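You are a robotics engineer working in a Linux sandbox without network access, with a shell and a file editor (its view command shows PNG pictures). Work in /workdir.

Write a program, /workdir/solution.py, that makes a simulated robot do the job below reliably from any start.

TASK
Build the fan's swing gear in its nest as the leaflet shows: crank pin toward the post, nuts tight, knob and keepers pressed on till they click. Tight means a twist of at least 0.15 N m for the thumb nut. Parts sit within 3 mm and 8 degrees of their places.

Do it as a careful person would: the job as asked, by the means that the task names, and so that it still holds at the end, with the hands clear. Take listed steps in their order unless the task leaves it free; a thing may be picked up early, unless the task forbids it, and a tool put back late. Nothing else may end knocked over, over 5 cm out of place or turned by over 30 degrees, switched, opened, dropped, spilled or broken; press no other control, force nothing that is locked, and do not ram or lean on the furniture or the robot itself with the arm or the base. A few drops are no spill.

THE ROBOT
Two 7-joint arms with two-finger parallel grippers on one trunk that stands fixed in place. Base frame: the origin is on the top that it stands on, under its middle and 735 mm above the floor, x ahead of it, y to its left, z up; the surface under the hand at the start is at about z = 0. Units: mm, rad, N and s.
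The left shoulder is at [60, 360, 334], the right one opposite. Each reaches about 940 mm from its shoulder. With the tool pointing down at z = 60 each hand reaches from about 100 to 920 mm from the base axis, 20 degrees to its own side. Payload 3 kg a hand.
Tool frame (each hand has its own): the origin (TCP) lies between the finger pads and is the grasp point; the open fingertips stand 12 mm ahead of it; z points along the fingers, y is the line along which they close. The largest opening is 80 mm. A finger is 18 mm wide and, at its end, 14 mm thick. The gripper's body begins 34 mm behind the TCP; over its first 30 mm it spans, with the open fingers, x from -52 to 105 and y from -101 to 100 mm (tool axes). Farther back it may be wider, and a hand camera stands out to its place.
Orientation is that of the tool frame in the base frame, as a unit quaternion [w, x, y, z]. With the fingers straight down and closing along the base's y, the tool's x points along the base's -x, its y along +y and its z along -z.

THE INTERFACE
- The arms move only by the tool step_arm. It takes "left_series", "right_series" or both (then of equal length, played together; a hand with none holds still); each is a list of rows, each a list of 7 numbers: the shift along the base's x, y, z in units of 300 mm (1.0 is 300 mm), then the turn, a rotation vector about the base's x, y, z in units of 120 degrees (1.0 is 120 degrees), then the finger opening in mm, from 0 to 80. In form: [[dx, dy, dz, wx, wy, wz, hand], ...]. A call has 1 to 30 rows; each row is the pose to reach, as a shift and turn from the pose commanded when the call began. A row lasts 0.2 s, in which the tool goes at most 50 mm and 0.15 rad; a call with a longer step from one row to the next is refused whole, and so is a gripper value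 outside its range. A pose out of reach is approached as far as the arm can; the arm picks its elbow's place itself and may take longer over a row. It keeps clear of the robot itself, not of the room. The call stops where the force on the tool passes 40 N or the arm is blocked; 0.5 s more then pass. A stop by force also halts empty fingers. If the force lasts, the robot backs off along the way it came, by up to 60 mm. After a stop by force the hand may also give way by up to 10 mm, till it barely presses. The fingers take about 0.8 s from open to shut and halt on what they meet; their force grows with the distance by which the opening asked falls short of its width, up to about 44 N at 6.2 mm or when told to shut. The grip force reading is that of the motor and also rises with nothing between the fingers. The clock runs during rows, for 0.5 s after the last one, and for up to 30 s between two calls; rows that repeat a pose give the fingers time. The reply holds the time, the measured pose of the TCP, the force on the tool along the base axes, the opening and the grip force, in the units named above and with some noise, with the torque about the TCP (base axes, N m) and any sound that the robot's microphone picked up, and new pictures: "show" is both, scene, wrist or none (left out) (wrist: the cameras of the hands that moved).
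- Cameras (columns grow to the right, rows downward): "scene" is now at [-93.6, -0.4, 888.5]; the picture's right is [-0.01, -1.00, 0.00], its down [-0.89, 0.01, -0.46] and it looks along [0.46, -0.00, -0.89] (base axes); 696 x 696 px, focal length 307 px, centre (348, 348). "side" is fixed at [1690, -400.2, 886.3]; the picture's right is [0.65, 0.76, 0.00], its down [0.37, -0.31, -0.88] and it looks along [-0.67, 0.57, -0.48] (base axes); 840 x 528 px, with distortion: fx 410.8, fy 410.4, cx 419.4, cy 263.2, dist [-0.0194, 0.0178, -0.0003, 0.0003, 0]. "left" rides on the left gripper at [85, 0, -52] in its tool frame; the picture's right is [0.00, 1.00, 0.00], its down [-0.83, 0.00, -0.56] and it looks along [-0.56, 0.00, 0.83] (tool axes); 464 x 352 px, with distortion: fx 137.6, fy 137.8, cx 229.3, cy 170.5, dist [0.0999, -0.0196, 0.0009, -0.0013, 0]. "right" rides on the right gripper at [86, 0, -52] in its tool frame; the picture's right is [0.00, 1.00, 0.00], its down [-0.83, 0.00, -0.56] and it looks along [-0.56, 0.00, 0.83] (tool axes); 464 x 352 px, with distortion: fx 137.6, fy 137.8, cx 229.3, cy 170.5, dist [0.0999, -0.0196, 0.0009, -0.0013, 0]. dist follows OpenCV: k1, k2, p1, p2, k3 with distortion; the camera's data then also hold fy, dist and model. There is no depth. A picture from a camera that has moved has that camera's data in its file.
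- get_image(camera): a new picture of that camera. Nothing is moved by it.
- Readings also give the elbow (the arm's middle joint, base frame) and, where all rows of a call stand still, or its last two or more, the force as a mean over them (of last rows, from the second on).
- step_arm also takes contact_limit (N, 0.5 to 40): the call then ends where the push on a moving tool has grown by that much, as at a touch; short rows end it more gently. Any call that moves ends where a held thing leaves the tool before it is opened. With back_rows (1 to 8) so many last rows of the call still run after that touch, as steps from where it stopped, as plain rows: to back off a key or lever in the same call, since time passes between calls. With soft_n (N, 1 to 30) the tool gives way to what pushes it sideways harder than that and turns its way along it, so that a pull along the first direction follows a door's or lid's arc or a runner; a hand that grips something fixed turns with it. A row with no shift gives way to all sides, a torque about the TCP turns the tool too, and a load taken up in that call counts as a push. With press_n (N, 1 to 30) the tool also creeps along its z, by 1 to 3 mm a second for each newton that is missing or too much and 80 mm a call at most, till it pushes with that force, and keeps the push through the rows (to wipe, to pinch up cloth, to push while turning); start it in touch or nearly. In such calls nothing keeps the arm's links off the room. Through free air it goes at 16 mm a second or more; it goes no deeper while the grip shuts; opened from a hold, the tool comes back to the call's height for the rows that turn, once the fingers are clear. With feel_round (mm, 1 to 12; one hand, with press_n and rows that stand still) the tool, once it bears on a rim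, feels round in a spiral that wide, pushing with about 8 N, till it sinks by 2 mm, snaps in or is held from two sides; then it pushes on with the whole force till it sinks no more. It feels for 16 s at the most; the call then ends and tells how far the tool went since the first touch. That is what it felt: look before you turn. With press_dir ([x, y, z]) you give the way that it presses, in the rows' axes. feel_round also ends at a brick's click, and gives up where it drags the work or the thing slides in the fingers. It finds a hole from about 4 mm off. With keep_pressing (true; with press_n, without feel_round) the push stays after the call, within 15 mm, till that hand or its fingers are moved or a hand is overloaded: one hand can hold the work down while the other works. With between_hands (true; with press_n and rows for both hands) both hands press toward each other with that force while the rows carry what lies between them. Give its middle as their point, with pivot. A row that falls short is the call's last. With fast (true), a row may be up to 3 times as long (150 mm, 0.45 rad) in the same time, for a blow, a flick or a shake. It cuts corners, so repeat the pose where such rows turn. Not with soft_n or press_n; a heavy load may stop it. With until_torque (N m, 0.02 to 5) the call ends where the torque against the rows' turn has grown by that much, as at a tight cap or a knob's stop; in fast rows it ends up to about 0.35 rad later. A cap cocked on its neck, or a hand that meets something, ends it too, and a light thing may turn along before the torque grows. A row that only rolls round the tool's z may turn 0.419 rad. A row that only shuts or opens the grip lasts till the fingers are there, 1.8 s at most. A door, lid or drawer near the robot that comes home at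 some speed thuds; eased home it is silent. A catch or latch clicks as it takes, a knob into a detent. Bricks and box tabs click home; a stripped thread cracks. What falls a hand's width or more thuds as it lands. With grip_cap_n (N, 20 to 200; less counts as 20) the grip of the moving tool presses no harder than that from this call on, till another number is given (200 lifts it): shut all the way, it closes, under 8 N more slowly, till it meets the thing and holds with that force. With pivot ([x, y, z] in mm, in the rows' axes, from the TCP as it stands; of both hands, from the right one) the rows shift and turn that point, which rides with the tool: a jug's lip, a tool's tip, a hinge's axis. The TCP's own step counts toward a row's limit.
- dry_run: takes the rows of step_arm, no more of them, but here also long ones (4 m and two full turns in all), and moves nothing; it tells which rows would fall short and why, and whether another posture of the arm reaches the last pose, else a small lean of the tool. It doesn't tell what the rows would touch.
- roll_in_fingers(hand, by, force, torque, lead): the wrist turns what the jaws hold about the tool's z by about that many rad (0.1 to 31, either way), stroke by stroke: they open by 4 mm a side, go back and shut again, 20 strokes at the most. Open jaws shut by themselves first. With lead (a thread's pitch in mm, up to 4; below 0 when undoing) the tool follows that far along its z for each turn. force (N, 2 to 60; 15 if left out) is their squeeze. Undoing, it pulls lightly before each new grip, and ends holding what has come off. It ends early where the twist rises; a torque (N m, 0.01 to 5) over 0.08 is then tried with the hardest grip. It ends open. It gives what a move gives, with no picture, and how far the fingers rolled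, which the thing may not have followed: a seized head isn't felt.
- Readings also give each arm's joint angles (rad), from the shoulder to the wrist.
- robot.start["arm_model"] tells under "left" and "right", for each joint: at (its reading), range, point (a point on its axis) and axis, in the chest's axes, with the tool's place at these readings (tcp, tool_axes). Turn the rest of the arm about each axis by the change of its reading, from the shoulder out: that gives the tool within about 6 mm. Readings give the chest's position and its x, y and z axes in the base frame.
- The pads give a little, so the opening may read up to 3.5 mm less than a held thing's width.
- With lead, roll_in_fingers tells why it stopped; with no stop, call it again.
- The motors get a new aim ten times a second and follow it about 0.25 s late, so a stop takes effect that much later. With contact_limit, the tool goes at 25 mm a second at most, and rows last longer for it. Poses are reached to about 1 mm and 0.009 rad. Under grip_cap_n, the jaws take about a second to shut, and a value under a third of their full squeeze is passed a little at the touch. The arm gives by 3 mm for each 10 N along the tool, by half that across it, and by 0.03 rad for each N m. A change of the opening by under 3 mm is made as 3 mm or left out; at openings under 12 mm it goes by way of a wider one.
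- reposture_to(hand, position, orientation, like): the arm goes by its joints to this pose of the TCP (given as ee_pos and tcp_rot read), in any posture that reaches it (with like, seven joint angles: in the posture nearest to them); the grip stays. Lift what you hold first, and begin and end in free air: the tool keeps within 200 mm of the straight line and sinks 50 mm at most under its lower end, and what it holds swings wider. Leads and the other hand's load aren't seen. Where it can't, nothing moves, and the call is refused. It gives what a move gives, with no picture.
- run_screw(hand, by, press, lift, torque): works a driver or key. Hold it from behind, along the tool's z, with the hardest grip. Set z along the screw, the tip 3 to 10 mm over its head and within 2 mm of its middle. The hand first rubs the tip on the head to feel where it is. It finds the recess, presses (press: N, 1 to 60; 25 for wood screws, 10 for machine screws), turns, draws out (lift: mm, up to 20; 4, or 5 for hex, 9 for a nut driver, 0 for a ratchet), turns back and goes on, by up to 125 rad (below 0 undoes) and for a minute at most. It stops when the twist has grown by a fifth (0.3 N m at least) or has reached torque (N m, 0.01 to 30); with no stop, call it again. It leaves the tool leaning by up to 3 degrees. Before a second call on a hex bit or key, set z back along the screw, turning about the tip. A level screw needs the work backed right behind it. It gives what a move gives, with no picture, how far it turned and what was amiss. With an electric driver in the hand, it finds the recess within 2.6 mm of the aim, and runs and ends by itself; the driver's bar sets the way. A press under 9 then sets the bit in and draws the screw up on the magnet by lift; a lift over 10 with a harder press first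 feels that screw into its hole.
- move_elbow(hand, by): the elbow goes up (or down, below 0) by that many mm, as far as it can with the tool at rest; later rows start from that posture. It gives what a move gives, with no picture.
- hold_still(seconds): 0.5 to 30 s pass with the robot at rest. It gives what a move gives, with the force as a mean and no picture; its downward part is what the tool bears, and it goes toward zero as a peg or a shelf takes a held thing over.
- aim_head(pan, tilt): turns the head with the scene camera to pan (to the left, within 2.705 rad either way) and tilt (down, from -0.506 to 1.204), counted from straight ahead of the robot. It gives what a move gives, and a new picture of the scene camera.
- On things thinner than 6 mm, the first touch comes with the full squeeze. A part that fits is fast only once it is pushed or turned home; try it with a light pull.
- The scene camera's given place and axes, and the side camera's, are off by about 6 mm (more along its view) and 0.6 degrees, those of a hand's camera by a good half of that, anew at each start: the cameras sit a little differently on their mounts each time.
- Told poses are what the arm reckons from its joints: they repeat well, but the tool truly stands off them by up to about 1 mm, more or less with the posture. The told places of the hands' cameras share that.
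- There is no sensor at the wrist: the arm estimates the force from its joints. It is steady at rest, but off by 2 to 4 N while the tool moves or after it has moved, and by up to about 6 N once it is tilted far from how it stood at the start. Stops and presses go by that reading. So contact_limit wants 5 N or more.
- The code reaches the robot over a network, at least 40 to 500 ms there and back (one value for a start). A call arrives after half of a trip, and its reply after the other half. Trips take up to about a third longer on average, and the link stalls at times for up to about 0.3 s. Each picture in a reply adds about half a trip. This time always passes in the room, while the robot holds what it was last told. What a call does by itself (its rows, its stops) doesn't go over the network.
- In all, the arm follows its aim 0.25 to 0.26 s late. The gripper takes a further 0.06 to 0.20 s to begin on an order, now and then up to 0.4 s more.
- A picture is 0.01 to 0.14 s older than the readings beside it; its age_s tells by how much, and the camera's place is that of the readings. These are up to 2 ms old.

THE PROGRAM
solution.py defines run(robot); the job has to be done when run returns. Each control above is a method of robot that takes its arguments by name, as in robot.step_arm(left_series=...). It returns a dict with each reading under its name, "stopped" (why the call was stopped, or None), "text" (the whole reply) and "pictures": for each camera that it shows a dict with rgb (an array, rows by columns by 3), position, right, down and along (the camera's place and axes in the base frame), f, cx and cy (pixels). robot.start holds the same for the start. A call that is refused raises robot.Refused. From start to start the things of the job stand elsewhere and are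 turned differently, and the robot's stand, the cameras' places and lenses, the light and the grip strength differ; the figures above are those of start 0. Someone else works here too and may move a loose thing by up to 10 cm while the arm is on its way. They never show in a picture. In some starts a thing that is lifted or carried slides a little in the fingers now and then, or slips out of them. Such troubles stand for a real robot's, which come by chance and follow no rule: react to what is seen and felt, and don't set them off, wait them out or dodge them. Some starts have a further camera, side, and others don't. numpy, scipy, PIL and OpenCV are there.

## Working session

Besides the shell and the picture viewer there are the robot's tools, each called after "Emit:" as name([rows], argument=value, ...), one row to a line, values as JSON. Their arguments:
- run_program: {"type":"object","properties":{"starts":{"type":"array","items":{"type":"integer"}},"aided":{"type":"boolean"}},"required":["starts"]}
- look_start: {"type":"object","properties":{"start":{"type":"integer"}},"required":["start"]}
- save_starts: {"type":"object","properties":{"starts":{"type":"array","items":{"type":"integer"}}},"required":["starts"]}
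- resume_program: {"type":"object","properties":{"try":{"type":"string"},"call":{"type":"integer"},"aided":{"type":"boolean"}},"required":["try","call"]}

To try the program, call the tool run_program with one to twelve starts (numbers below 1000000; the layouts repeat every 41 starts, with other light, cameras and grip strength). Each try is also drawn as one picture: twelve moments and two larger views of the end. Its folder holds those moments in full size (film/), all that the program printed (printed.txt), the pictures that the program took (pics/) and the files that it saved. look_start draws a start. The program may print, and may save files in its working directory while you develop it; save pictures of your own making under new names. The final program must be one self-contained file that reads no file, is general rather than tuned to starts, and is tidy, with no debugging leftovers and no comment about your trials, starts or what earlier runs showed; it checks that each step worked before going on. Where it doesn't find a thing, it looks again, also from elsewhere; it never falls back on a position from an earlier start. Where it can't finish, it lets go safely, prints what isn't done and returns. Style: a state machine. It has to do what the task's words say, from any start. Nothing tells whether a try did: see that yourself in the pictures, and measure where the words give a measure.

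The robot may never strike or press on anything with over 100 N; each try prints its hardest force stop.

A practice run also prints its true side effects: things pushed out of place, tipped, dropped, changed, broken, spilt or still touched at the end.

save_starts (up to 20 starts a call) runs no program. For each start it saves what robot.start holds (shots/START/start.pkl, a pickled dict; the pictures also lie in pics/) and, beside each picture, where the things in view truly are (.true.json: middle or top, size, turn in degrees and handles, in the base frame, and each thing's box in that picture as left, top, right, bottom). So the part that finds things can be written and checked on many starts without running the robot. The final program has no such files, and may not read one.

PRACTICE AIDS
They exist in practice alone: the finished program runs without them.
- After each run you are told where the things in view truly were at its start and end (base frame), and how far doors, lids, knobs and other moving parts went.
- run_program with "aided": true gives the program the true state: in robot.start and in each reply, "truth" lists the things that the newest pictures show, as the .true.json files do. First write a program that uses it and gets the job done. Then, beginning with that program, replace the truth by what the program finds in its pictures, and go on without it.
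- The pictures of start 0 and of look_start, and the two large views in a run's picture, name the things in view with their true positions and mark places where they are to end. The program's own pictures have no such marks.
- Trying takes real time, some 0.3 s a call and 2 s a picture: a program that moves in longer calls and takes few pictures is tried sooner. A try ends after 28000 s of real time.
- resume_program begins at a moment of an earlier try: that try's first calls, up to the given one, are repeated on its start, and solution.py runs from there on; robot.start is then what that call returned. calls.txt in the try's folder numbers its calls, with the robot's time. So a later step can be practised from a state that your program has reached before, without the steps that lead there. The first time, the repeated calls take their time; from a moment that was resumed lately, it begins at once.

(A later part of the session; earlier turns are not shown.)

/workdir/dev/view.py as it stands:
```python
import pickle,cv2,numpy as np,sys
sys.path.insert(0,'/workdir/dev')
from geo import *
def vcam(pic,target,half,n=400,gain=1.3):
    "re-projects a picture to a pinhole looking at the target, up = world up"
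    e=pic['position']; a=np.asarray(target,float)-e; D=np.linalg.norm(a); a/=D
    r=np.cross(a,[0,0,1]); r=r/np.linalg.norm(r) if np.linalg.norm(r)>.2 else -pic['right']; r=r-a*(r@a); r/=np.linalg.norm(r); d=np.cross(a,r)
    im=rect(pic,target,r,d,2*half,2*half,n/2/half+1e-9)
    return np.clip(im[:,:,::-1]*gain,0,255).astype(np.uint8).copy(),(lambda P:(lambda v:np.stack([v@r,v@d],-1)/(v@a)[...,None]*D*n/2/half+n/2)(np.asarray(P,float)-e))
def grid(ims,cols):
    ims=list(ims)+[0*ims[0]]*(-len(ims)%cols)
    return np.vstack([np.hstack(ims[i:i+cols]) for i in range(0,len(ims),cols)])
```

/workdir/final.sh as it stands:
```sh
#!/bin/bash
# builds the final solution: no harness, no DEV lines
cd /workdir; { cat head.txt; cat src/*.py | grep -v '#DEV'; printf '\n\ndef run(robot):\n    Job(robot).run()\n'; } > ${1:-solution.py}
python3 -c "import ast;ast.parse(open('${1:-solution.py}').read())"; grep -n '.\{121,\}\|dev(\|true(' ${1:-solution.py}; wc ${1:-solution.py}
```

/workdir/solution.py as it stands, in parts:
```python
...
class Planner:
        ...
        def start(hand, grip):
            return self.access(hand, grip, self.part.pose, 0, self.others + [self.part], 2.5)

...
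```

```bash
cd /workdir; sed -n 1925,2380p solution.py
```

```text
    if found is None or found[1].risk > RISKY or second_try and found[0] > 5:
        found = best_of([found, *(planner.to_open_board(plain_grips) for planner in planners)])
    if found is None or found[1].risk > RISKY:
        for planner in planners:
            found = best_of([found, planner.to_open_board(edge_grips), planner.drag(), planner.make_room()])
    return found


# ---------------------------------------------------------------- the job

CALIBRATION_VIEWS = rad([(-30, 41, 28), (45, 11, 28), (100, 45, 10), (165, 26, 40)])
NUT_PITCH, NUT_TRAVEL, NUT_TCP, NUT_OPENING = 1.0, 6.05, 15.0, 36
NUT_LEAD = NUT_PITCH / (2 * np.pi)
TIGHT, TOO_TIGHT = 0.17, 0.6
STROKES = (2.0, 0.12, 0.12, 0.12, 0.12, 0.12, 0.12)
PUSHES = (15, 22, 30)
PIN_GRIP = vec(CRANK_THROW, 0, 57 + FINGERTIP)
BOSS = Shape(Cylinder(10.9, 45, 49.5))
PIN, CAPPED_PIN = Shape(CRANK.shape.solids[-1]), Shape(Cylinder(6.5, 54.3, 65.3, (CRANK_THROW, 0)))
CRANK_STEP, LINK_STEP, KEEPER_STEP = ([kind for kind, _ in STEPS].index(kind) for kind in (CRANK, LINK, KEEPER))
GLARE = 0.68
MOST_SETBACKS = 12


class Job:
    """The state machine. Each state is a method that returns the next state."""

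    def __init__(self, robot):
        self.robot, self.cell = robot, Cell(robot)
        self.scout = Scout(self.cell)
        self.calibrated = self.tight = False
        self.step = self.setbacks = self.blocks = self.proud = 0
        self.shunned = []
        self.part = self.plan = self.held = self.goal = self.last_seen = None

    def run(self):
        state = self.find_case
        while state:
            try:
                state = state()
            except (Trouble, self.robot.Refused, ValueError, IndexError, cv2.error) as trouble:
                print(f'Step {self.step + 1}: {trouble}')
                self.setbacks += 1
                state = self.recover
            if state and self.setbacks > MOST_SETBACKS:
                state = self.give_up()

    @property
    def kind(self):
        return STEPS[self.step][0]

    @property
    def seat(self):
        return self.cell.case.pose @ STEPS[self.step][1]

    @property
    def arm(self):
        return self.cell.arms[self.cell.active]

    # -- getting to know the table

    def find_case(self):
        cell = self.cell
        for hand, slant in product(HANDS, rad([25, 10])):
            if cell.find_case(cell.look_at(cell.board((0, 0, 10)), 300, slant + 0.05 * self.setbacks, hands=[hand])):
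                return self.calibrate
        raise Trouble('the gear case is not to be seen')

    def calibrate(self):
        cell = self.cell
        pictures = [cell.look_at(cell.board((0, -10, 25)), 150, slant, sight, hands=[hand], yaw=yaw * MIRROR[hand][1])
                    for hand in HANDS for yaw, slant, sight in CALIBRATION_VIEWS]
        support = cell.calibrate(pictures)
        if support < 0.45:
            raise Trouble('the pictures of the gear case do not agree')
        self.calibrated = True
        cell.loose = [Part(kind, cell.board @ kind.home) for kind, _ in STEPS if kind.home is not None]
        return self.survey

    def survey(self):
        """Maps the parts that are missing.

        One that is nowhere on the table may have fallen into its seat, or else lie where the map shows another.
        """
        cell = self.cell
        self.scout.survey(self.last_seen)
        if any(part.kind is self.kind for part in cell.loose):
            return self.choose
        self.setbacks += 1
        if self.setbacks > 3:
            cell.loose = [part for part in cell.loose if part.kind.home is not None]
        self.part, self.goal = Part(self.kind, self.seat), self.seat
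        cell.fitted.append(self.part)
        return self.verify

    def lose_track(self):
        """Takes the part off the map, to be looked for again."""
        cell, self.last_seen = self.cell, self.part.centre
        cell.loose = [part for part in cell.loose if part is not self.part]
        cell.fitted = [part for part in cell.fitted if part is not self.part]
        self.part = self.held = None

    def next_step(self):
        self.step, self.setbacks, self.shunned, self.tight = self.step + 1, 0, [], False
        self.part = self.last_seen = None
        return self.true_crank if self.step in (LINK_STEP, KEEPER_STEP, len(STEPS)) else self.choose

    # -- picking

    def choose(self):
        cell = self.cell
        if self.step == len(STEPS):
            return self.finish if self.all_clicked() else self.press_on_top
        planners = [Planner(cell, part, self.shunned) for part in cell.loose if part.kind is self.kind]
        if not planners:
            return self.survey
        found = best_plan(planners, bool(self.shunned))
        if found is None:
            self.part = planners[0].part
            raise Trouble(f'no grip on the {self.kind.name}')
        self.plan, self.part, self.blocks = found[1], found[1].part, 0
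        return self.approach

    def approach(self):
        """Stops just above the part and checks that it still lies as mapped."""
        cell, part, grip = self.cell, self.part, self.plan.grip
        tool = part.pose @ grip.pose
        self.shunned.append((self.plan.hand, tool))
        cell.travel(self.plan.hand, self.plan.pick_posture)
        top = max(part.points[:, 2].max(), cell.board.p[2] + 12)
        above = top + 7 - tool(hand_corners(self.plan.opening))[:, 2].min()
        self.arm.come_down(tool, above, opening=self.plan.opening, contact_limit=14)
        if grip.width == 0:
            return self.drag
        picture = cell.photo(cell.active)
        lying = abs(part.pose.axis[2]) < 0.9
        if lying and part.kind is not SHAFT:
            spread = (0.7, 0.7, 0, 0, 0, 0.02)
        else:
            spread = (2, 2, 0.5, 0, 0, 0.05 * (lying or part.kind.fits is not None))
        pose, support = fit_body(part, [picture], spread, cell.things(part))
        if support < 0.33 or np.linalg.norm(pose(part.shape.centre) - part.centre) > 2.5 + 0.5 * self.setbacks:
            raise Trouble(f'the {part.kind.name} is not where it was')
        part.pose = pose
        self.arm.go((pose @ grip.pose).raised(above))
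        return self.grip

    def grip(self):
        cell, arm, part, grip = self.cell, self.arm, self.part, self.plan.grip
        tool = part.pose @ grip.pose
        tips = tool(fingertips(self.plan.opening))
        if part.pose.axis[2] < 0.7 and (tips[:, 2] - cell.ground(tips)).min() < 1.5:
            arm.move(tool.raised(-4), 1, hold=1, contact_limit=6)
        else:
            arm.move(tool, 5, hold=1, contact_limit=10)
        if arm.aim.p[2] > tool.p[2] + 2:
            raise Trouble('the fingers met something on the way down')
        arm.set_opening(0)
        self.check_grip()
        held = arm.tool.inv() @ part.pose
        self.held = held.shifted(-held(grip.pose.p) * (0, 1, 0))
        cell.loose.remove(part)
        arm.load = self.held(part.shape.creases[0][::5])
        return self.carry


    def grips_part(self):
        return abs(self.arm.width - self.plan.grip.width + 1) < 2.5

    def check_grip(self):
        if not self.grips_part():
            raise Trouble(f'the fingers do not hold the {self.part.kind.name}')

    def carry(self):
        self.cell.travel(self.plan.hand, self.plan.place_posture)
        self.check_grip()
        self.goal = self.plan.goal
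        above = self.kind.entry + 8 if self.plan.to_seat else 20
        self.arm.come_down(self.goal @ self.held.inv(), above, contact_limit=12)
        return self.align if self.plan.to_seat else self.set_down

    def let_go(self):
        arm = self.arm
        self.part.pose, self.held = arm.tool @ self.held, None
        arm.load = np.zeros((0, 3))
        arm.set_opening(self.plan.grip.narrow)

    def lower_to_board(self):
        self.arm.move(self.goal.raised(-1) @ self.held.inv(), 2, hold=1, contact_limit=6)
        self.let_go()
        self.arm.rise()

    def set_down(self):
        """Puts the part on the board, to be picked again in a better way."""
        self.shunned = []
        self.lower_to_board()
        return self.find_again

    def drag(self):
        """Sets the shut fingertips on the part and draws it into the open."""
        arm, part = self.arm, self.part
        arm.move((part.pose @ self.plan.grip.pose).raised(-TOUCH_GAP - 3), 1, hold=1, contact_limit=5)
        start = arm.aim.raised(-1)
        arm.move(start)
        arm.move(start.shifted((self.plan.goal.p - part.pose.p) * (1, 1, 0)), 4, hold=1, contact_limit=16)
        part.pose = part.pose.shifted(arm.aim.p - start.p)
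        arm.rise()
        return self.find_again

    def find_again(self):
        """Maps a part anew after it was moved on the board."""
        kind = self.part.kind
        self.setbacks += 1
        self.lose_track()
        self.scout.inspect(kind, self.last_seen)
        return self.survey

    # -- fitting

    def align(self):
        """Brings the part right over its seat, by a picture that shows both."""
        cell, arm, part = self.cell, self.arm, self.part
        in_case = cell.case.pose.inv() @ self.plan.goal
        for _ in range(3):
            self.check_grip()
            picture = cell.photo(arm.hand)
            part.pose = picture.tool @ self.held
            case, _ = fit_body(cell.case, [picture], (1, 1, 1, 0.003, 0.003, 0.003), [part, *cell.fitted],
                               reaches=(3, 2, 1.5, 1.5))
            self.goal = case @ in_case
            if np.linalg.norm((self.goal.p - part.pose.p)[:2]) < 0.4:
                break
            arm.go(self.goal.raised(self.kind.entry + 4) @ part.pose.inv() @ arm.aim, hold=1)
        return self.insert

    def offset(self):
        """How far the part in the hand is from its seat."""
        return self.arm.tool.p - (self.goal @ self.held.inv()).p

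    def straighten(self):
        """Takes back most of a sideways drift, so that nothing is left leaning."""
        drift = self.offset() * (1, 1, 0)
        self.arm.move(self.arm.aim.shifted(-unit(drift) * max(np.linalg.norm(drift) - 0.7, 0)), 1, hold=1)

    def insert(self):
        """Lowers the part till it bears. A few mm may be left over where it has slid down in the fingers."""
        arm, kind = self.arm, self.kind
        arm.move(arm.aim.raised(-self.offset()[2] - 2), 2, hold=1, contact_limit=7)
        self.check_grip()
        if self.offset()[2] > kind.proud + 1.5:
            arm.press(10, 2, feel_round=3 + 2 * self.blocks)
            self.check_grip()
            if self.offset()[2] > max(kind.proud + 3.5, 5.5):
                raise Trouble(f'the {kind.name} does not go in')
            self.straighten()
        return {NUT: self.screw, KNOB: self.press, KEEPER: self.press}.get(kind, self.release)

    def leave_in_seat(self):
        self.part.pose, self.held = self.goal, None
        self.arm.load = np.zeros((0, 3))
        self.cell.fitted.append(self.part)

    def release(self):
        self.leave_in_seat()
        self.arm.set_opening(self.plan.grip.narrow)
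        return self.verify

    def screw(self):
        """Runs the nut down its stud. The hand drifts as it rolls, so it is set right between the runs."""
        if self.held is None:
            self.cell.hover(self.goal.p + NUT_TCP * UP, HEADINGS, self.proud, NUT_OPENING)
        else:
            self.leave_in_seat()
            self.proud = NUT_TRAVEL
        arm = self.arm
        for _ in range(4):
            rolled, tight = arm.roll(float(np.clip(self.proud / NUT_LEAD + 2, 3, 31)), 0.2, NUT_PITCH)
            self.proud -= rolled * NUT_LEAD
            tool = tool_pose(self.goal.p + (NUT_TCP + max(self.proud, 0)) * UP, tool_yaw(arm.aim))
            arm.move(tool, 3, hold=1, opening=NUT_OPENING, contact_limit=10)
            if self.proud < (1 if tight else 0):
                break
        return self.tighten

    def tighten(self):
        """Turns the nut on with the full grip. Its twist is read at rest, as the drop when the fingers let go."""
        arm, stud = self.arm, self.goal.p
        for stroke in 3 * STROKES:
            if stroke == max(STROKES):
                arm.wind_back(sum(STROKES) + 0.3, stud)
            arm.set_opening(0)
            if abs(arm.width - NUT.width + 1) > 2.5:
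                raise Trouble('the fingers do not hold the nut')
            arm.turn(-stroke, stud, until_torque=TOO_TIGHT)
            loaded = arm.twist
            arm.set_opening(NUT_OPENING)
            self.tight = loaded - arm.twist > TIGHT
            if self.tight:
                return self.verify
        raise Trouble('the nut does not get tight')

    def push_fits(self):
        """The push-on parts that are on their pins, or being put there, the latest first."""
        parts = self.cell.fitted + [self.part] * (self.held is not None)
        return [part for part in reversed(parts) if part.kind in CAPS]

    def all_clicked(self):
        return self.cell.clicked >= len(self.push_fits())

    def push_till_click(self, forces):
        """Pushes harder and harder, and then eases off. A force of None is the most that the arm gives."""
        arm = self.arm
        for force in forces:
            if not self.all_clicked():
                if force:
                    arm.press(force, 8)
                else:
                    arm.move(arm.aim.raised(-18), 2, hold=1)
        arm.press(7, 6)

    def press(self):
        self.push_till_click(PUSHES)
        self.straighten()
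        return self.release

    def press_on_top(self):
        """Presses with the shut fingertips on the parts of which one has not clicked."""
        self.setbacks += 1
        for part in self.push_fits():
            if not self.all_clicked():
                top = self.cell.hover(part.pose((0, 0, part.kind.height + FINGERTIP)), HEADINGS, part.kind.proud + 6, 0)
                self.arm.move(top.raised(-2), 2, hold=1, contact_limit=7)
                self.push_till_click((*PUSHES, None))
        if not self.all_clicked() and self.setbacks > 2:
            print('No click was heard, though the knob and keepers were pressed as hard as the arm can.')
            self.cell.clicked = len(self.push_fits())
        return self.verify if self.part else self.true_crank

    def verify(self):
        """Looks whether the part sits in its seat, and decides what is still to be done with it."""
        part, kind = self.part, self.kind
        found, support = self.scout.near(part)
        seated = support > 0.3 and found.lies_at(part.pose)
        on_pin = support > 0.3 and np.linalg.norm((found.centre - part.centre)[:2]) < 2.5
        if kind is NUT and on_pin and not (seated and self.tight):
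            self.setbacks, self.proud = self.setbacks + 1, max(found.centre[2] - part.centre[2], 0)
            return self.screw
        if kind in CAPS and on_pin:
            return self.next_step if self.all_clicked() else self.press_on_top
        if seated and (self.tight or not kind.proud):
            return self.next_step
        print(f'Step {self.step + 1}: the {kind.name} is not in its seat')
        self.lose_track()
        self.setbacks, self.tight = self.setbacks + 1, False
        if support > 0.45:
            self.cell.loose.append(found)
        return self.survey

    # -- the crank's turn

    def crank_turn(self, picture, pin, span):
        """How doubtful a picture of the crank is, the pose of its boss, and the turn of the pin from there.

        Glare on the lid makes it as bright as the boss, and then the edges mislead.
        """
        cell, crank = self.cell, self.cell.fitted[CRANK_STEP]
        others = [body for body in cell.things(crank) if body.distance(crank.pose((CRANK_THROW, 0, 62))) > 0]
        seat = cell.case.pose @ STEPS[CRANK_STEP][1]
        boss, boss_support = fit_body(Body(BOSS, seat), [picture], (1.5, 1.5, 0.3, 0, 0, 0),
                                      others + [Body(pin, seat)], reaches=(3, 2, 1.5, 1.5))
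        on_boss, on_lid = (picture.brightness(boss(circle(radius, (0, 0, 49.5))[0])) for radius in (9, 15))
        turns = rad(np.arange(-span, span + 1, 3))
        shifts = rot_z(turns) @ (CRANK_THROW * seat.R[:, 0]) - CRANK_THROW * seat.R[:, 0]
        turn = turns[picture.edge_match(Body(pin, boss), shifts, others).argmax()]
        pose, support = fit_body(Body(pin, boss @ Pose(R=rot_z(turn))), [picture], (0.2, 1, 0.3, 0, 0, 0), others,
                                 boss.R @ rot_z(turn), (2, 1.5, 1.5))
        x, y, _ = boss.inv()(pose((CRANK_THROW, 0, 0)))
        doubt = 2 * (min(support, boss_support) < 0.3) + on_lid / on_boss
        return doubt, boss, np.arctan2(y, x)

    def true_crank(self):
        """Checks that the crank pin still points at the post, and turns the crank back if not."""
        cell, seat = self.cell, self.cell.case.pose @ STEPS[CRANK_STEP][1]
        pin, span = CAPPED_PIN if self.step > KEEPER_STEP else PIN, 45 if self.step > LINK_STEP else 180
        for _ in range(4):
            views = []
            for side in (0, np.pi):
                if not views or views[0][0] > GLARE:
                    tool = cell.hover(seat(PIN_GRIP), [seat.yaw + side], 16, 30)
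                    views.append(self.crank_turn(cell.photo(cell.active), pin, span))
            doubt, boss, turn = min(views, key=lambda view: view[0])
            if doubt > 2 or abs(turn) < rad(3 if doubt < GLARE else 9):
                return self.choose
            self.turn_crank(tool, boss, turn)
        print('The crank pin may not point quite at the post.')
        return self.choose

    def turn_crank(self, tool, crank, turn):
        """Takes the pin between the fingertips and moves it round toward the post."""
        arm, stroke = self.arm, np.clip(turn, -0.7, 0.7)
        at_pin = Pose(crank(rot_z(turn) @ PIN_GRIP), rot_z(stroke) @ tool.R)
        arm.go(at_pin.raised(16))
        arm.go(at_pin, 4, hold=1, contact_limit=8)
        arm.set_opening(0)
        arm.turn(-stroke, crank.p)
        arm.set_opening(30)

    # -- the end, and setbacks

    def finish(self):
        for arm in self.cell.arms.values():
            arm.withdraw()
        print('The swing gear is built.')

    def put_aside(self):
        self.part.pose = self.arm.tool @ self.held
        self.plan = Planner(self.cell, self.part).put_aside(self.plan)

    def recover(self):
        """Gets the hand clear, and goes on from what it still holds."""
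        if not self.calibrated:
            return self.find_case
        if self.held is not None and self.grips_part():
            self.arm.rise()
            self.blocks += 1
            if self.blocks > 1:
                self.put_aside()
            return self.carry
        if self.held is not None:
            self.let_go()
        self.arm.set_opening(max(self.arm.opening, self.arm.width + 8))
        self.arm.rise()
        if self.part in self.cell.fitted:
            return self.verify
        if self.part is not None:
            self.lose_track()
        return self.survey if self.step < len(STEPS) else self.finish

    def give_up(self):
        """Puts down what the hand holds, clears the table and says what is left."""
        with suppress(Trouble, self.robot.Refused):
            if self.held is not None and self.grips_part():
                self.arm.rise()
                self.put_aside()
                self.carry()
                self.lower_to_board()
        for arm in self.cell.arms.values():
            with suppress(Trouble, self.robot.Refused):
                arm.set_opening(max(arm.opening, arm.width + 8))
                arm.withdraw()
        print('Not done:', ', '.join(kind.name for kind, _ in STEPS[self.step:]) or 'the last check')


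def run(robot):
    Job(robot).run()
```

```bash
cd /workdir; grep -n -B4 -A6 'return self.carry$' src/90_job.py | sed -n 1,30p
```

```text
160-        self.held = held.shifted(-held(grip.pose.p) * (0, 1, 0))
161-        cell.loose.remove(part)
162-        arm.load = self.held(part.shape.creases[0][::5])
163-        self.in_hand(cell.photo(arm.hand))  #DEV
164:        return self.carry
165-
166-    def in_hand(self, picture):  #DEV
167-        part = Part(self.part.kind, picture.tool @ self.held)  #DEV
168-        dev('  in hand TRUE', [((t[0] - part.centre) @ picture.tool.R, t[1:]) for t in true(picture, part.kind) if np.linalg.norm(t[0] - part.centre) < 25])  #DEV
169-
170-    def grips_part(self):
--
441-            self.arm.rise()
442-            self.blocks += 1
443-            if self.blocks > 1:
444-                self.put_aside()
445:            return self.carry
446-        if self.held is not None:
447-            self.let_go()
448-        self.arm.set_opening(max(self.arm.opening, self.arm.width + 8))
449-        self.arm.rise()
450-        if self.part in self.cell.fitted:
451-            return self.verify
```

```bash
cd /workdir; sed -i '165s/^$/  #DEV/' src/90_job.py; ./final.sh; python3 - <<'E'
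import re
s=open('/workdir/solution.py').read()
print([s[m.start()-40:m.end()+30] for m in re.finditer(r'\n\n\n    ',s)])
E
grep -n 'open(\|pickle\|import os' solution.py; cp solution.py /tmp/final_A.py; md5sum solution.py
```

```text
  2378  13554 113823 solution.py
[]
2af96473850fd30d58bcb35c0a3257d2  solution.py
```

Emit:
run_program(starts=[30,31,32,33,34,35,36,37,38,39], aided=false)

```text
start 30: the program ran to its end; ended at 1456 s after 576 calls; force stops 0; side effects: none; picture: runs/038_start30/film.png
truly, at the start (base frame, mm): worm shaft middle [294.0, 170.0, 26.0], turned -90.0 degrees; idler gear middle [333.0, 243.0, 23.0], turned 45.0 degrees; crank gear middle [445.0, 274.0, 44.0], turned -67.0 degrees; worm gear middle [458.0, 13.0, 20.0], turned 162.0 degrees; gear case lid middle [462.0, -313.0, 23.0], turned -149.0 degrees; swing link middle [335.0, -200.0, 23.0], turned -90.0 degrees; thumb nut middle [207.0, -216.0, 19.0], turned 50.0 degrees; thumb nut middle [182.0, -447.0, 7.0], turned 54.0 degrees; pull knob middle [260.0, -313.0, 21.0], turned 22.0 degrees; link keeper middle [362.0, -401.0, 18.0], turned -96.0 degrees; link keeper middle [331.0, -299.0, 18.0], turned -143.0 degrees; swing gear leaflet middle [632.0, 0.0, 133.0], turned -90.0 degrees; gear case middle [360.0, -18.0, 45.0], turned -90.0 degrees; swing gear board middle [360.0, 0.0, 14.0], turned -90.0 degrees
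truly, at the end (base frame, mm): worm shaft middle [354.0, 50.0, 33.0], turned -90.0 degrees; crank gear middle [360.0, -25.0, 47.0], turned -88.0 degrees; gear case lid middle [361.0, 5.0, 49.0], turned -90.0 degrees; swing link middle [360.0, -60.0, 66.0], turned -91.0 degrees; thumb nut middle [401.0, -1.0, 66.0], turned 79.0 degrees; thumb nut middle [319.0, -1.0, 66.0], turned 53.0 degrees; pull knob middle [360.0, 32.0, 79.0], turned 137.0 degrees; link keeper middle [360.0, -89.0, 75.0], turned -104.0 degrees; link keeper middle [360.0, -32.0, 75.0], turned -143.0 degrees
The swing gear is built.

start 31: the program ran to its end; ended at 1431 s after 556 calls; force stops 0; side effects: none; picture: runs/038_start31/film.png
truly, at the start (base frame, mm): worm shaft middle [295.0, 220.0, 26.0], turned -90.0 degrees; clutch spindle middle [270.0, 300.0, 44.0], turned -90.0 degrees; idler axle middle [270.0, 370.0, 32.0], turned -90.0 degrees; idler gear middle [466.0, 397.0, 23.0], turned 97.0 degrees; crank gear middle [472.0, 280.0, 44.0], turned -14.0 degrees; worm gear middle [485.0, 58.0, 20.0], turned 105.0 degrees; clutch spring middle [222.0, -114.0, 17.0], turned -36.0 degrees; gear case lid middle [430.0, -175.0, 23.0], turned -90.0 degrees; swing link middle [335.0, -150.0, 23.0], turned -90.0 degrees; thumb nut middle [97.0, -143.0, 7.0], turned -21.0 degrees; thumb nut middle [272.0, -380.0, 9.0], turned -176.0 degrees; pull knob middle [181.0, -221.0, 9.0], turned -121.0 degrees; link keeper middle [385.0, -327.0, 18.0], turned -26.0 degrees; swing gear leaflet middle [632.0, 50.0, 133.0], turned -90.0 degrees
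truly, at the end (base frame, mm): worm shaft middle [354.0, 100.0, 33.0], turned -90.0 degrees; clutch spindle middle [360.0, 82.0, 47.0], turned -74.0 degrees; idler axle middle [360.0, 56.0, 35.0], turned -90.0 degrees; idler gear middle [360.0, 55.0, 35.0], turned 97.0 degrees; crank gear middle [360.0, 25.0, 47.0], turned -89.0 degrees; worm gear middle [360.0, 82.0, 38.0], turned 30.0 degrees; clutch spring middle [360.0, 82.0, 51.0], turned -75.0 degrees; gear case lid middle [359.0, 54.0, 49.0], turned -90.0 degrees; swing link middle [360.0, -10.0, 67.0], turned -90.0 degrees; thumb nut middle [401.0, 49.0, 66.0], turned 24.0 degrees; thumb nut middle [319.0, 49.0, 66.0], turned 85.0 degrees; pull knob middle [360.0, 82.0, 79.0], turned 10.0 degrees; link keeper middle [360.0, -39.0, 75.0], turned -77.0 degrees; link keeper middle [360.0, 18.0, 75.0], turned 140.0 degrees
The swing gear is built.

start 32: the program ran to its end; ended at 1543 s after 679 calls; force stops 1, the hardest at 40 N; side effects: none; picture: runs/038_start32/film.png
truly, at the start (base frame, mm): worm shaft middle [294.0, 220.0, 26.0], turned -90.0 degrees; clutch spindle middle [270.0, 300.0, 44.0], turned -90.0 degrees; idler gear middle [377.0, 436.0, 23.0], turned -163.0 degrees; crank gear middle [446.0, 276.0, 44.0], turned 147.0 degrees; worm gear middle [462.0, 211.0, 20.0], turned -107.0 degrees; gear case lid middle [447.0, -319.0, 23.0], turned -109.0 degrees; swing link middle [335.0, -150.0, 23.0], turned -90.0 degrees; thumb nut middle [265.0, -141.0, 19.0], turned -94.0 degrees; thumb nut middle [138.0, -229.0, 7.0], turned -173.0 degrees; pull knob middle [209.0, -299.0, 21.0], turned -84.0 degrees; link keeper middle [405.0, -216.0, 18.0], turned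 9.0 degrees; link keeper middle [513.0, -213.0, 18.0], turned 121.0 degrees; swing gear leaflet middle [632.0, 50.0, 133.0], turned -90.0 degrees
truly, at the end (base frame, mm): worm shaft middle [354.0, 101.0, 33.0], turned -91.0 degrees; clutch spindle middle [360.0, 83.0, 47.0], turned -71.0 degrees; idler gear middle [360.0, 57.0, 35.0], turned -163.0 degrees; crank gear middle [360.0, 26.0, 47.0], turned -90.0 degrees; gear case lid middle [360.0, 55.0, 49.0], turned -90.0 degrees; swing link middle [360.0, -9.0, 67.0], turned -90.0 degrees; thumb nut middle [401.0, 50.0, 66.0], turned -90.0 degrees; thumb nut middle [319.0, 51.0, 66.0], turned -95.0 degrees; pull knob middle [360.0, 83.0, 79.0], turned 56.0 degrees; link keeper middle [360.0, 19.0, 75.0], turned -41.0 degrees; link keeper middle [359.0, -38.0, 75.0], turned 93.0 degrees
The swing gear is built.

start 33: the program ran to its end; ended at 1383 s after 574 calls; force stops 0; side effects: none; picture: runs/038_start33/film.png
truly, at the start (base frame, mm): worm shaft middle [295.0, 270.0, 26.0], turned -90.0 degrees; clutch spindle middle [270.0, 350.0, 44.0], turned -90.0 degrees; idler axle middle [270.0, 420.0, 32.0], turned -90.0 degrees; idler gear middle [445.0, 465.0, 23.0], turned 70.0 degrees; crank gear middle [432.0, 329.0, 44.0], turned 169.0 degrees; worm gear middle [485.0, 45.0, 20.0], turned -150.0 degrees; gear case lid middle [430.0, -125.0, 23.0], turned -90.0 degrees; swing link middle [335.0, -100.0, 23.0], turned -90.0 degrees; thumb nut middle [206.0, -135.0, 19.0], turned 55.0 degrees; thumb nut middle [187.0, -201.0, 12.0], turned 92.0 degrees; pull knob middle [250.0, -308.0, 21.0], turned 92.0 degrees; link keeper middle [472.0, -236.0, 18.0], turned -172.0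 degrees; link keeper middle [360.0, -298.0, 18.0], turned -47.0 degrees; swing gear leaflet middle [635.0, 206.0, 133.0], turned -90.0 degrees; gear case middle [360.0, 82.0, 45.0], turned -90.0 degrees; swing gear board middle [360.0, 100.0, 14.0], turned -90.0 degrees
truly, at the end (base frame, mm): worm shaft middle [354.0, 151.0, 33.0], turned -90.0 degrees; idler gear middle [360.0, 106.0, 35.0], turned 70.0 degrees; crank gear middle [360.0, 76.0, 47.0], turned -89.0 degrees; worm gear middle [360.0, 132.0, 38.0], turned 139.0 degrees; gear case lid middle [360.0, 105.0, 49.0], turned -90.0 degrees; swing link middle [360.0, 40.0, 67.0], turned -91.0 degrees; thumb nut middle [401.0, 100.0, 66.0], turned 45.0 degrees; thumb nut middle [319.0, 100.0, 66.0], turned 85.0 degrees; pull knob middle [360.0, 132.0, 79.0], turned -143.0 degrees; link keeper middle [360.0, 12.0, 75.0], turned 152.0 degrees; link keeper middle [360.0, 68.0, 75.0], turned -44.0 degrees
The swing gear is built.

start 34: the program ran to its end; ended at 1893 s after 802 calls; force stops 0; side effects: none; picture: runs/038_start34/film.png
truly, at the start (base frame, mm): worm shaft middle [294.0, 220.0, 26.0], turned -90.0 degrees; clutch spindle middle [270.0, 300.0, 44.0], turned -90.0 degrees; idler gear middle [422.0, 420.0, 23.0], turned -3.0 degrees; crank gear middle [337.0, 352.0, 44.0], turned 85.0 degrees; worm gear middle [447.0, -81.0, 20.0], turned -161.0 degrees; clutch spring middle [306.0, -255.0, 17.0], turned -155.0 degrees; gear case lid middle [473.0, -226.0, 23.0], turned -90.0 degrees; swing link middle [335.0, -150.0, 23.0], turned -90.0 degrees; thumb nut middle [116.0, -101.0, 7.0], turned -8.0 degrees; thumb nut middle [230.0, -352.0, 19.0], turned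 66.0 degrees; pull knob middle [232.0, -398.0, 9.0], turned -92.0 degrees; link keeper middle [349.0, -325.0, 18.0], turned 61.0 degrees; link keeper middle [358.0, -295.0, 18.0], turned -145.0 degrees; swing gear leaflet middle [632.0, 50.0, 133.0], turned -90.0 degrees; gear case middle [360.0, 32.0, 45.0], turned -90.0 degrees; swing gear board middle [360.0, 50.0, 14.0], turned -90.0 degrees
truly, at the end (base frame, mm): worm shaft middle [354.0, 101.0, 33.0], turned -91.0 degrees; clutch spindle middle [360.0, 82.0, 47.0], turned -72.0 degrees; idler gear middle [361.0, 56.0, 35.0], turned -24.0 degrees; crank gear middle [360.0, 26.0, 47.0], turned -89.0 degrees; worm gear middle [360.0, 82.0, 38.0], turned -101.0 degrees; gear case lid middle [360.0, 55.0, 49.0], turned -91.0 degrees; swing link middle [360.0, -10.0, 67.0], turned -91.0 degrees; thumb nut middle [401.0, 50.0, 66.0], turned 19.0 degrees; thumb nut middle [319.0, 50.0, 66.0], turned -172.0 degrees; pull knob middle [360.0, 82.0, 79.0], turned 175.0 degrees; link keeper middle [360.0, -38.0, 75.0], turned 29.0 degrees; link keeper middle [360.0, 19.0, 75.0], turned -165.0 degrees
Step 5: the right arm was stopped: stopped (right hand): the held thing left the tool; the commanded pose is now the measured one
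Step 5: the crank gear is not where it was
Step 5: the right arm did not get through: stopped in row 4 (right hand): the held thing left the tool; the commanded pose is now the measured one
Step 6: the worm gear is not in its seat
Step 8: the left arm did not get through: stopped in row 4 (left hand): the held thing left the tool; the commanded pose is now the measured one
Step 9: the left arm was stopped: stopped (left hand): the held thing left the tool; the commanded pose is now the measured one
The swing gear is built.

start 35: the program ran to its end; ended at 1614 s after 656 calls; force stops 0; side effects: none; picture: runs/038_start35/film.png
truly, at the start (base frame, mm): worm shaft middle [294.0, 220.0, 26.0], turned -90.0 degrees; idler gear middle [334.0, 432.0, 23.0], turned 177.0 degrees; crank gear middle [445.0, 297.0, 44.0], turned -114.0 degrees; worm gear middle [463.0, 49.0, 20.0], turned -65.0 degrees; gear case lid middle [452.0, -256.0, 23.0], turned -41.0 degrees; swing link middle [335.0, -150.0, 23.0], turned -90.0 degrees; thumb nut middle [287.0, -195.0, 19.0], turned 36.0 degrees; thumb nut middle [186.0, -349.0, 12.0], turned 95.0 degrees; pull knob middle [222.0, -232.0, 21.0], turned -37.0 degrees; link keeper middle [385.0, -430.0, 6.0], turned 100.0 degrees; swing gear leaflet middle [635.0, 58.0, 133.0], turned -90.0 degrees; gear case middle [360.0, 32.0, 45.0], turned -90.0 degrees; swing gear board middle [360.0, 50.0, 14.0], turned -90.0 degrees
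truly, at the end (base frame, mm): worm shaft middle [355.0, 101.0, 33.0], turned -90.0 degrees; idler gear middle [360.0, 56.0, 35.0], turned 49.0 degrees; crank gear middle [360.0, 26.0, 47.0], turned -91.0 degrees; worm gear middle [360.0, 83.0, 38.0], turned 9.0 degrees; gear case lid middle [360.0, 55.0, 49.0], turned -90.0 degrees; swing link middle [360.0, -9.0, 67.0], turned -90.0 degrees; thumb nut middle [401.0, 50.0, 66.0], turned 27.0 degrees; thumb nut middle [319.0, 51.0, 66.0], turned -97.0 degrees; pull knob middle [360.0, 82.0, 79.0], turned 32.0 degrees; link keeper middle [360.0, 19.0, 75.0], turned 139.0 degrees; link keeper middle [359.0, -38.0, 75.0], turned 91.0 degrees
The swing gear is built.

start 36: the program ran to its end; ended at 1519 s after 622 calls; force stops 0; side effects: none; picture: runs/038_start36/film.png
truly, at the start (base frame, mm): worm shaft middle [295.0, 220.0, 26.0], turned -90.0 degrees; clutch spindle middle [270.0, 300.0, 44.0], turned -90.0 degrees; idler gear middle [468.0, 391.0, 23.0], turned -34.0 degrees; crank gear middle [315.0, 340.0, 44.0], turned 81.0 degrees; worm gear middle [483.0, 172.0, 20.0], turned 155.0 degrees; gear case lid middle [373.0, -367.0, 23.0], turned 33.0 degrees; swing link middle [335.0, -150.0, 23.0], turned -90.0 degrees; thumb nut middle [126.0, -157.0, 7.0], turned 94.0 degrees; thumb nut middle [188.0, -296.0, 12.0], turned 90.0 degrees; pull knob middle [208.0, -231.0, 21.0], turned 85.0 degrees; link keeper middle [432.0, -223.0, 18.0], turned -129.0 degrees; link keeper middle [435.0, -264.0, 18.0], turned 117.0 degrees; swing gear leaflet middle [632.0, 50.0, 133.0], turned -90.0 degrees; gear case middle [360.0, 32.0, 45.0], turned -90.0 degrees; swing gear board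 middle [360.0, 50.0, 14.0], turned -90.0 degrees
truly, at the end (base frame, mm): worm shaft middle [355.0, 101.0, 33.0], turned -90.0 degrees; idler gear middle [361.0, 56.0, 35.0], turned -32.0 degrees; crank gear middle [360.0, 26.0, 47.0], turned -88.0 degrees; gear case lid middle [361.0, 55.0, 49.0], turned -91.0 degrees; swing link middle [360.0, -10.0, 67.0], turned -90.0 degrees; thumb nut middle [401.0, 50.0, 66.0], turned 120.0 degrees; thumb nut middle [319.0, 50.0, 66.0], turned 130.0 degrees; pull knob middle [361.0, 82.0, 79.0], turned 155.0 degrees; link keeper middle [360.0, -38.0, 75.0], turned -129.0 degrees; link keeper middle [360.0, 18.0, 75.0], turned 119.0 degrees
Step 10: the left arm did not get through: stopped in row 4 (left hand): the held thing left the tool; the commanded pose is now the measured one
Step 10: the left arm did not get through: stopped in row 4 (left hand): the held thing left the tool; the commanded pose is now the measured one
The swing gear is built.

start 37: the program ran to its end; ended at 1704 s after 713 calls; force stops 0; side effects: none; picture: runs/038_start37/film.png
truly, at the start (base frame, mm): worm shaft middle [294.0, 220.0, 26.0], turned -90.0 degrees; clutch spindle middle [270.0, 300.0, 44.0], turned -90.0 degrees; idler gear middle [341.0, 425.0, 23.0], turned 79.0 degrees; crank gear middle [463.0, 361.0, 44.0], turned -67.0 degrees; worm gear middle [494.0, 46.0, 20.0], turned -111.0 degrees; gear case lid middle [454.0, -185.0, 23.0], turned 111.0 degrees; swing link middle [335.0, -150.0, 23.0], turned -90.0 degrees; thumb nut middle [108.0, -105.0, 7.0], turned 171.0 degrees; thumb nut middle [222.0, -307.0, 19.0], turned -137.0 degrees; pull knob middle [238.0, -401.0, 9.0],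 turned -41.0 degrees; link keeper middle [409.0, -397.0, 6.0], turned -84.0 degrees; link keeper middle [402.0, -330.0, 18.0], turned 114.0 degrees; swing gear leaflet middle [632.0, 50.0, 133.0], turned -90.0 degrees; gear case middle [360.0, 32.0, 45.0], turned -90.0 degrees
truly, at the end (base frame, mm): worm shaft middle [354.0, 101.0, 33.0], turned -90.0 degrees; idler gear middle [360.0, 57.0, 35.0], turned 68.0 degrees; crank gear middle [360.0, 26.0, 47.0], turned -89.0 degrees; gear case lid middle [360.0, 55.0, 49.0], turned -90.0 degrees; swing link middle [360.0, -10.0, 67.0], turned -91.0 degrees; thumb nut middle [401.0, 50.0, 66.0], turned -46.0 degrees; thumb nut middle [319.0, 51.0, 66.0], turned -16.0 degrees; pull knob middle [360.0, 82.0, 79.0], turned -140.0 degrees; link keeper middle [360.0, -38.0, 75.0], turned -54.0 degrees; link keeper middle [360.0, 19.0, 75.0], turned 87.0 degrees
Step 8: the right arm was stopped: stopped (right hand): the held thing left the tool; the commanded pose is now the measured one
Step 10: the right arm did not get through: out of reach
Step 13: the left arm did not get through: stopped in row 4 (left hand): the held thing left the tool; the commanded pose is now the measured one
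The swing gear is built.

start 38: the program ran to its end; ended at 2375 s after 967 calls; force stops 0; side effects: none; picture: runs/038_start38/film.png
truly, at the start (base frame, mm): worm shaft middle [295.0, 220.0, 26.0], turned -90.0 degrees; clutch spindle middle [270.0, 300.0, 44.0], turned -90.0 degrees; idler gear middle [441.0, 344.0, 23.0], turned 51.0 degrees; crank gear middle [324.0, 324.0, 44.0], turned -172.0 degrees; worm gear middle [494.0, 247.0, 20.0], turned -52.0 degrees; gear case lid middle [448.0, -260.0, 23.0], turned -38.0 degrees; swing link middle [335.0, -150.0, 23.0], turned -90.0 degrees; thumb nut middle [300.0, -284.0, 19.0], turned 97.0 degrees; thumb nut middle [278.0, -392.0, 7.0], turned -87.0 degrees; pull knob middle [235.0, -336.0, 21.0], turned 83.0 degrees; swing gear leaflet middle [632.0, 50.0, 133.0], turned -90.0 degrees; gear case middle [360.0, 32.0, 45.0], turned -90.0 degrees; swing gear board middle [360.0, 50.0, 14.0], turned -90.0 degrees
truly, at the end (base frame, mm): worm shaft middle [355.0, 101.0, 33.0], turned -91.0 degrees; idler gear middle [360.0, 56.0, 35.0], turned 131.0 degrees; crank gear middle [360.0, 26.0, 47.0], turned -90.0 degrees; worm gear middle [360.0, 82.0, 38.0], turned -103.0 degrees; gear case lid middle [361.0, 55.0, 49.0], turned -90.0 degrees; swing link middle [360.0, -10.0, 67.0], turned -91.0 degrees; thumb nut middle [401.0, 50.0, 66.0], turned 85.0 degrees; thumb nut middle [319.0, 50.0, 66.0], turned 155.0 degrees; pull knob middle [360.0, 82.0, 79.0], turned -167.0 degrees; link keeper middle [360.0, 19.0, 75.0], turned -162.0 degrees; link keeper middle [360.0, -38.0, 75.0], turned -92.0 degrees
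Step 7: the clutch spring does not go in
Step 14: the keeper is not in its seat
Step 14: the keeper is not in its seat
The swing gear is built.

start 39: the program ran to its end; ended at 1665 s after 590 calls; force stops 0; side effects: none; picture: runs/038_start39/film.png
truly, at the start (base frame, mm): worm shaft middle [294.0, 270.0, 26.0], turned -90.0 degrees; clutch spindle middle [270.0, 350.0, 44.0], turned -90.0 degrees; idler gear middle [352.0, 466.0, 23.0], turned 37.0 degrees; crank gear middle [429.0, 357.0, 44.0], turned 175.0 degrees; worm gear middle [425.0, -27.0, 20.0], turned 90.0 degrees; clutch spring middle [225.0, -154.0, 17.0], turned -153.0 degrees; gear case lid middle [430.0, -125.0, 23.0], turned -90.0 degrees; swing link middle [335.0, -100.0, 23.0], turned -90.0 degrees; thumb nut middle [169.0, -104.0, 7.0], turned 29.0 degrees; thumb nut middle [160.0, -192.0, 7.0], turned -25.0 degrees; pull knob middle [250.0, -294.0, 21.0], turned -154.0 degrees; link keeper middle [386.0, -299.0, 18.0], turned 50.0 degrees; link keeper middle [463.0, -220.0, 18.0], turned -108.0 degrees; swing gear leaflet middle [632.0, 133.0, 133.0], turned -90.0 degrees; gear case middle [360.0, 82.0, 45.0], turned -90.0 degrees; swing gear board middle [360.0, 100.0, 14.0], turned -90.0 degrees
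truly, at the end (base frame, mm): worm shaft middle [354.0, 151.0, 33.0], turned -90.0 degrees; clutch spindle middle [360.0, 132.0, 47.0], turned -71.0 degrees; idler gear middle [360.0, 106.0, 35.0], turned 50.0 degrees; crank gear middle [360.0, 76.0, 47.0], turned -89.0 degrees; worm gear middle [360.0, 132.0, 38.0], turned 20.0 degrees; clutch spring middle [360.0, 132.0, 51.0], turned 167.0 degrees; gear case lid middle [361.0, 104.0, 49.0], turned -90.0 degrees; swing link middle [360.0, 40.0, 67.0], turned -91.0 degrees; thumb nut middle [401.0, 99.0, 66.0], turned -6.0 degrees; thumb nut middle [319.0, 100.0, 66.0], turned 47.0 degrees; pull knob middle [360.0, 132.0, 79.0], turned -35.0 degrees; link keeper middle [360.0, 69.0, 75.0], turned 0.0 degrees; link keeper middle [359.0, 12.0, 75.0], turned -154.0 degrees
Step 6: the worm gear is not where it was
Step 8: the left arm did not get through: stopped in row 4 (left hand): the held thing left the tool; the commanded pose is now the measured one
The swing gear is built.
```

```bash
cd /workdir; ls runs/038_start38 runs/038_start38/film; head -c 1500 runs/038_start38/calls.txt; echo; grep -c . runs/038_start38/calls.txt; grep -n -i 'snap\|click\|pop\|thud\|crack' runs/038_start3*/calls.txt | cut -c1-220 | head -60
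```

```text
runs/038_start38:
calls.txt
film
film.png
pics
printed.txt
solution.py

runs/038_start38/film:
00_0s.png
01_58s.png
02_113s.png
03_182s.png
04_295s.png
05_476s.png
06_787s.png
07_1036s.png
08_1333s.png
09_1642s.png
10_2024s.png
11_2375s.png
1 2.9 s reposture_to
2 5.3 s reposture_to
3 5.6 s get_image
4 9.6 s reposture_to
5 9.8 s get_image
6 12.4 s reposture_to
7 14.3 s reposture_to
8 14.5 s get_image
9 18.7 s reposture_to
10 18.9 s get_image
11 22.4 s reposture_to
12 22.6 s get_image
13 25.7 s reposture_to
14 27.5 s reposture_to
15 30.5 s reposture_to
16 32.5 s reposture_to
17 32.8 s get_image
18 35.3 s reposture_to
19 37.1 s reposture_to
20 37.3 s get_image
21 41.4 s reposture_to
22 41.6 s get_image
23 45.2 s reposture_to
24 45.5 s get_image
25 51.3 s reposture_to
26 51.5 s get_image
27 54.4 s reposture_to
28 54.6 s get_image
29 57.8 s reposture_to
30 58.0 s get_image
31 61.6 s reposture_to
32 61.8 s get_image
33 67.1 s reposture_to
34 69.8 s reposture_to
35 71.5 s reposture_to
36 71.8 s get_image
37 74.3 s reposture_to
38 76.8 s reposture_to
39 77.1 s get_image
40 79.4 s reposture_to
41 81.5 s reposture_to
42 81.7 s get_image
43 84.8 s reposture_to
44 87.5 s reposture_to
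45 91.6 s reposture_to
46 91.8 s get_image
47 100.8 s reposture_to
48 103.5 s reposture_to
49 103.7 s get_image
50 106.7 s reposture_to
51 109.1 s reposture_to
52 110.2 s step_arm
53 110.4 s get_image
54 113.3 s step_arm
55 115.3 s reposture_to
56 118.3 s reposture_to
57 119.8 s step_arm
58 120.1 s get_image
59 121.6 s step_arm
60 123.7 s reposture_to
61 126.6 s reposture_to
62 128.2 s step_arm
63 128.4 s get_image
64 130.9 s step_arm
65 132.2 s reposture_to
66 133.7 s reposture_to
67 135.4 s step_arm
68 135.6 s get_image
69 137.4 s step_arm
70
957
```

View /workdir/runs/038_start38/film.png

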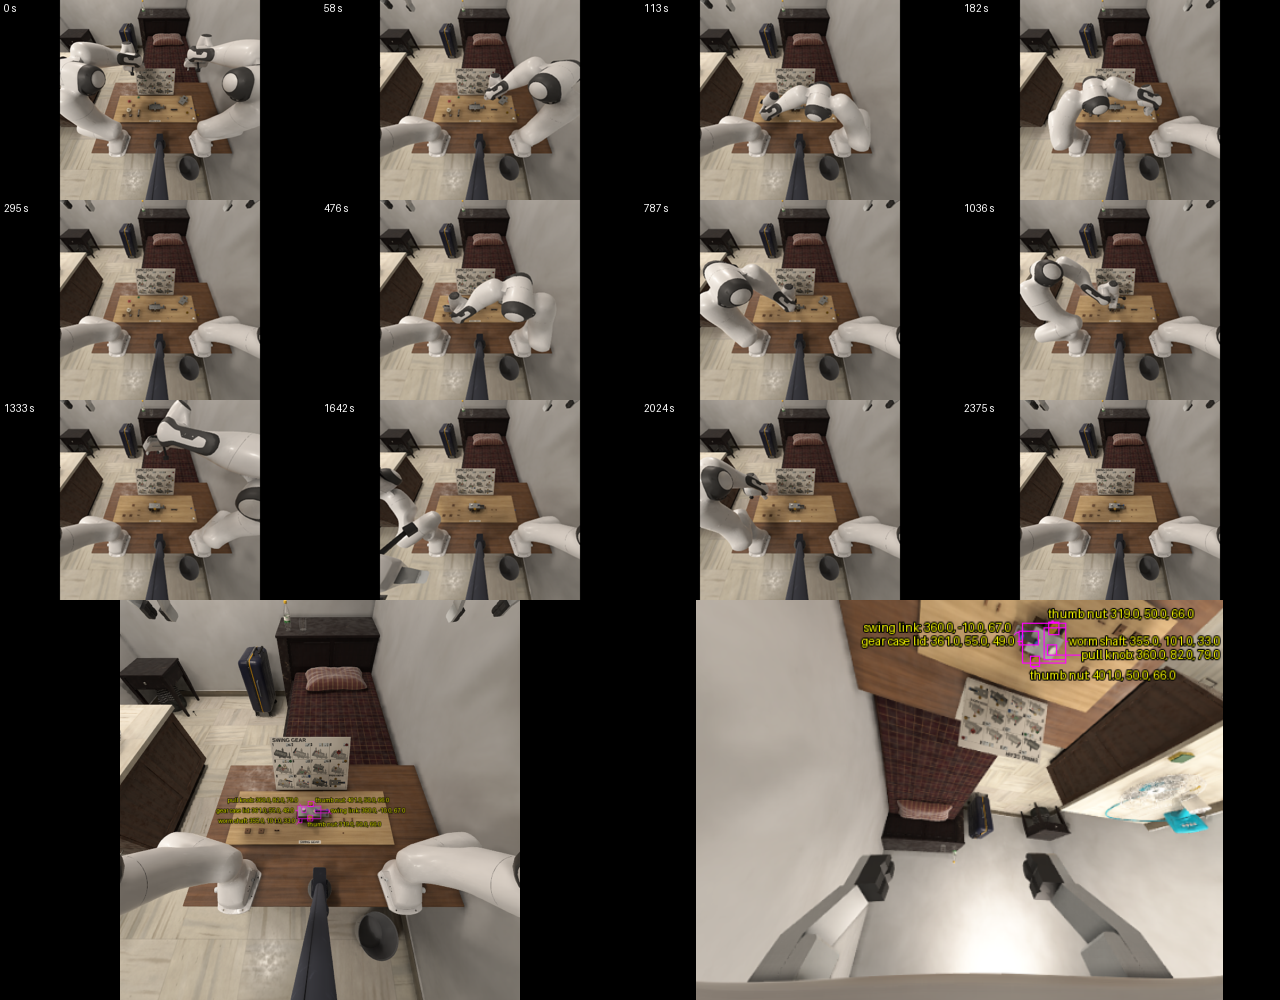

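```bash
cd /workdir; ls runs/038_start38/pics | head -8; ls runs/038_start38/pics | wc -l; cat runs/038_start38/pics/$(ls runs/038_start38/pics | grep json | tail -1); echo; for s in 30 31 32 33 34 35 36 37 38 39; do echo $s $(ls runs/038_start$s/pics | grep -c png) $(grep -n roll_in runs/038_start$s/calls.txt | cut -d' ' -f1 | cut -d: -f2 | tr '\n' ' '); done; cat dev/load.py | head -60
```

```text
000_left.json
000_left.png
000_right.json
000_right.png
000_scene.json
000_scene.png
000_side.json
000_side.png
446
{"position": [467.7, -199.7, 73.5], "right": [0.8638, -0.5038, -0.0038], "down": [-0.1766, -0.3099, 0.9342], "along": [-0.4718, -0.8064, -0.3567], "f": 137.6, "cx": 229.3, "cy": 170.5, "fy": 137.8, "dist": [0.0999, -0.0196, 0.0009, -0.0013, 0], "model": "radial", "age_s": 0.034}
30 123 365 367 369 427 429 431
31 117 366 368 370 412 414 416
32 134 412 414 416 497 499 501
33 121 362 364 366 426 428 430
34 184 588 590 592 634 636 638
35 131 361 363 365 456 458 460
36 131 361 363 365 466 468 470
37 134 380 382 384 482 484 486
38 223 433 435 437 474 476 478
39 127 406 408 410 450 452 454
import glob,pickle,sys,time
for f in sorted(glob.glob('/workdir/src/*.py')): exec(compile(open(f).read(),f,'exec'))
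sys.path.insert(0,'/workdir/dev')
import view as V
np.set_printoptions(precision=2,suppress=True,linewidth=200)
def q2R(q): return Rotation.from_quat([q[1],q[2],q[3],q[0]]).as_matrix()
def overlay(p,B,half,n=400,centre=None,gain=1.1,dots=True):
    p.rgb; c=p.camera; d={**p.data,'position':c.p,'right':c.R[:,0],'down':c.R[:,1],'along':c.R[:,2]}
    Bs=B if isinstance(B,list) else [B]
    im,f=V.vcam(d,Bs[0].centre if centre is None else centre,half,n,gain)
    for b in Bs if dots else ():
        for u in f(b.pose(p.visible_edges(b,[o for o in Bs if o is not b])[0])): cv2.circle(im,tuple(np.clip((u*16),-1e6,1e6).astype(int).tolist()),10,(255,0,255),-1,cv2.LINE_AA,4)
    return im[:n,:n]
exec(open('/workdir/dev/harness.py').read())
class NoRobot:
    start=None; Refused=Exception
def ck(run,call,state=None):
    return restore(NoRobot,run,call,state)[0]
def entries(run):
    f=open(f'/workdir/runs/{run}/log.pkl','rb')
    while f.peek(1):
        e=pickle.load(f)
        if isinstance(e,list): yield from e
        else: yield e
class Lazy(Picture):
    def __init__(s,data,lens,opening):
        s.data,s.lens,s.opening=data,lens,opening; s.told=camera_pose(data); s.tool=s.told@lens.on_tool.inv()
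    @cached_property
    def rgb(s):
        if s.data['rgb'].ndim<3: s.data['rgb']=cv2.imdecode(s.data['rgb'],1)
        return np.asarray(s.data['rgb'],np.float32)
def pics(run,j):
    out=[]
    for e in entries(run):
        p=Lazy(e['data'],j.cell.lenses[e['hand']],e['opening']); p.truth,p.tag,p.hand,p.call=e['truth'],e['tag'],e['hand'],e['call']; p.n=len(out); out.append(p)
    for l in j.cell.lenses.values():
        if 'board_chroma' not in vars(l): l.board_chroma=np.median(np.vstack([j.cell.bare_board(p) for p in out if p.lens is l and p.tag in('cal','survey')] or [np.array([[.16,-.31]])]),0)
    return out
def dt(t): return f'{t.p} yaw {np.degrees(tool_yaw(t)):.0f} lean {np.degrees(np.arcsin(t.R[2,0])):.0f}'
def last(run):
    c=pickle.load(open(f'/workdir/runs/{run}/ck.pkl','rb')); k=max(c); return revive(NoRobot,c[k])
```

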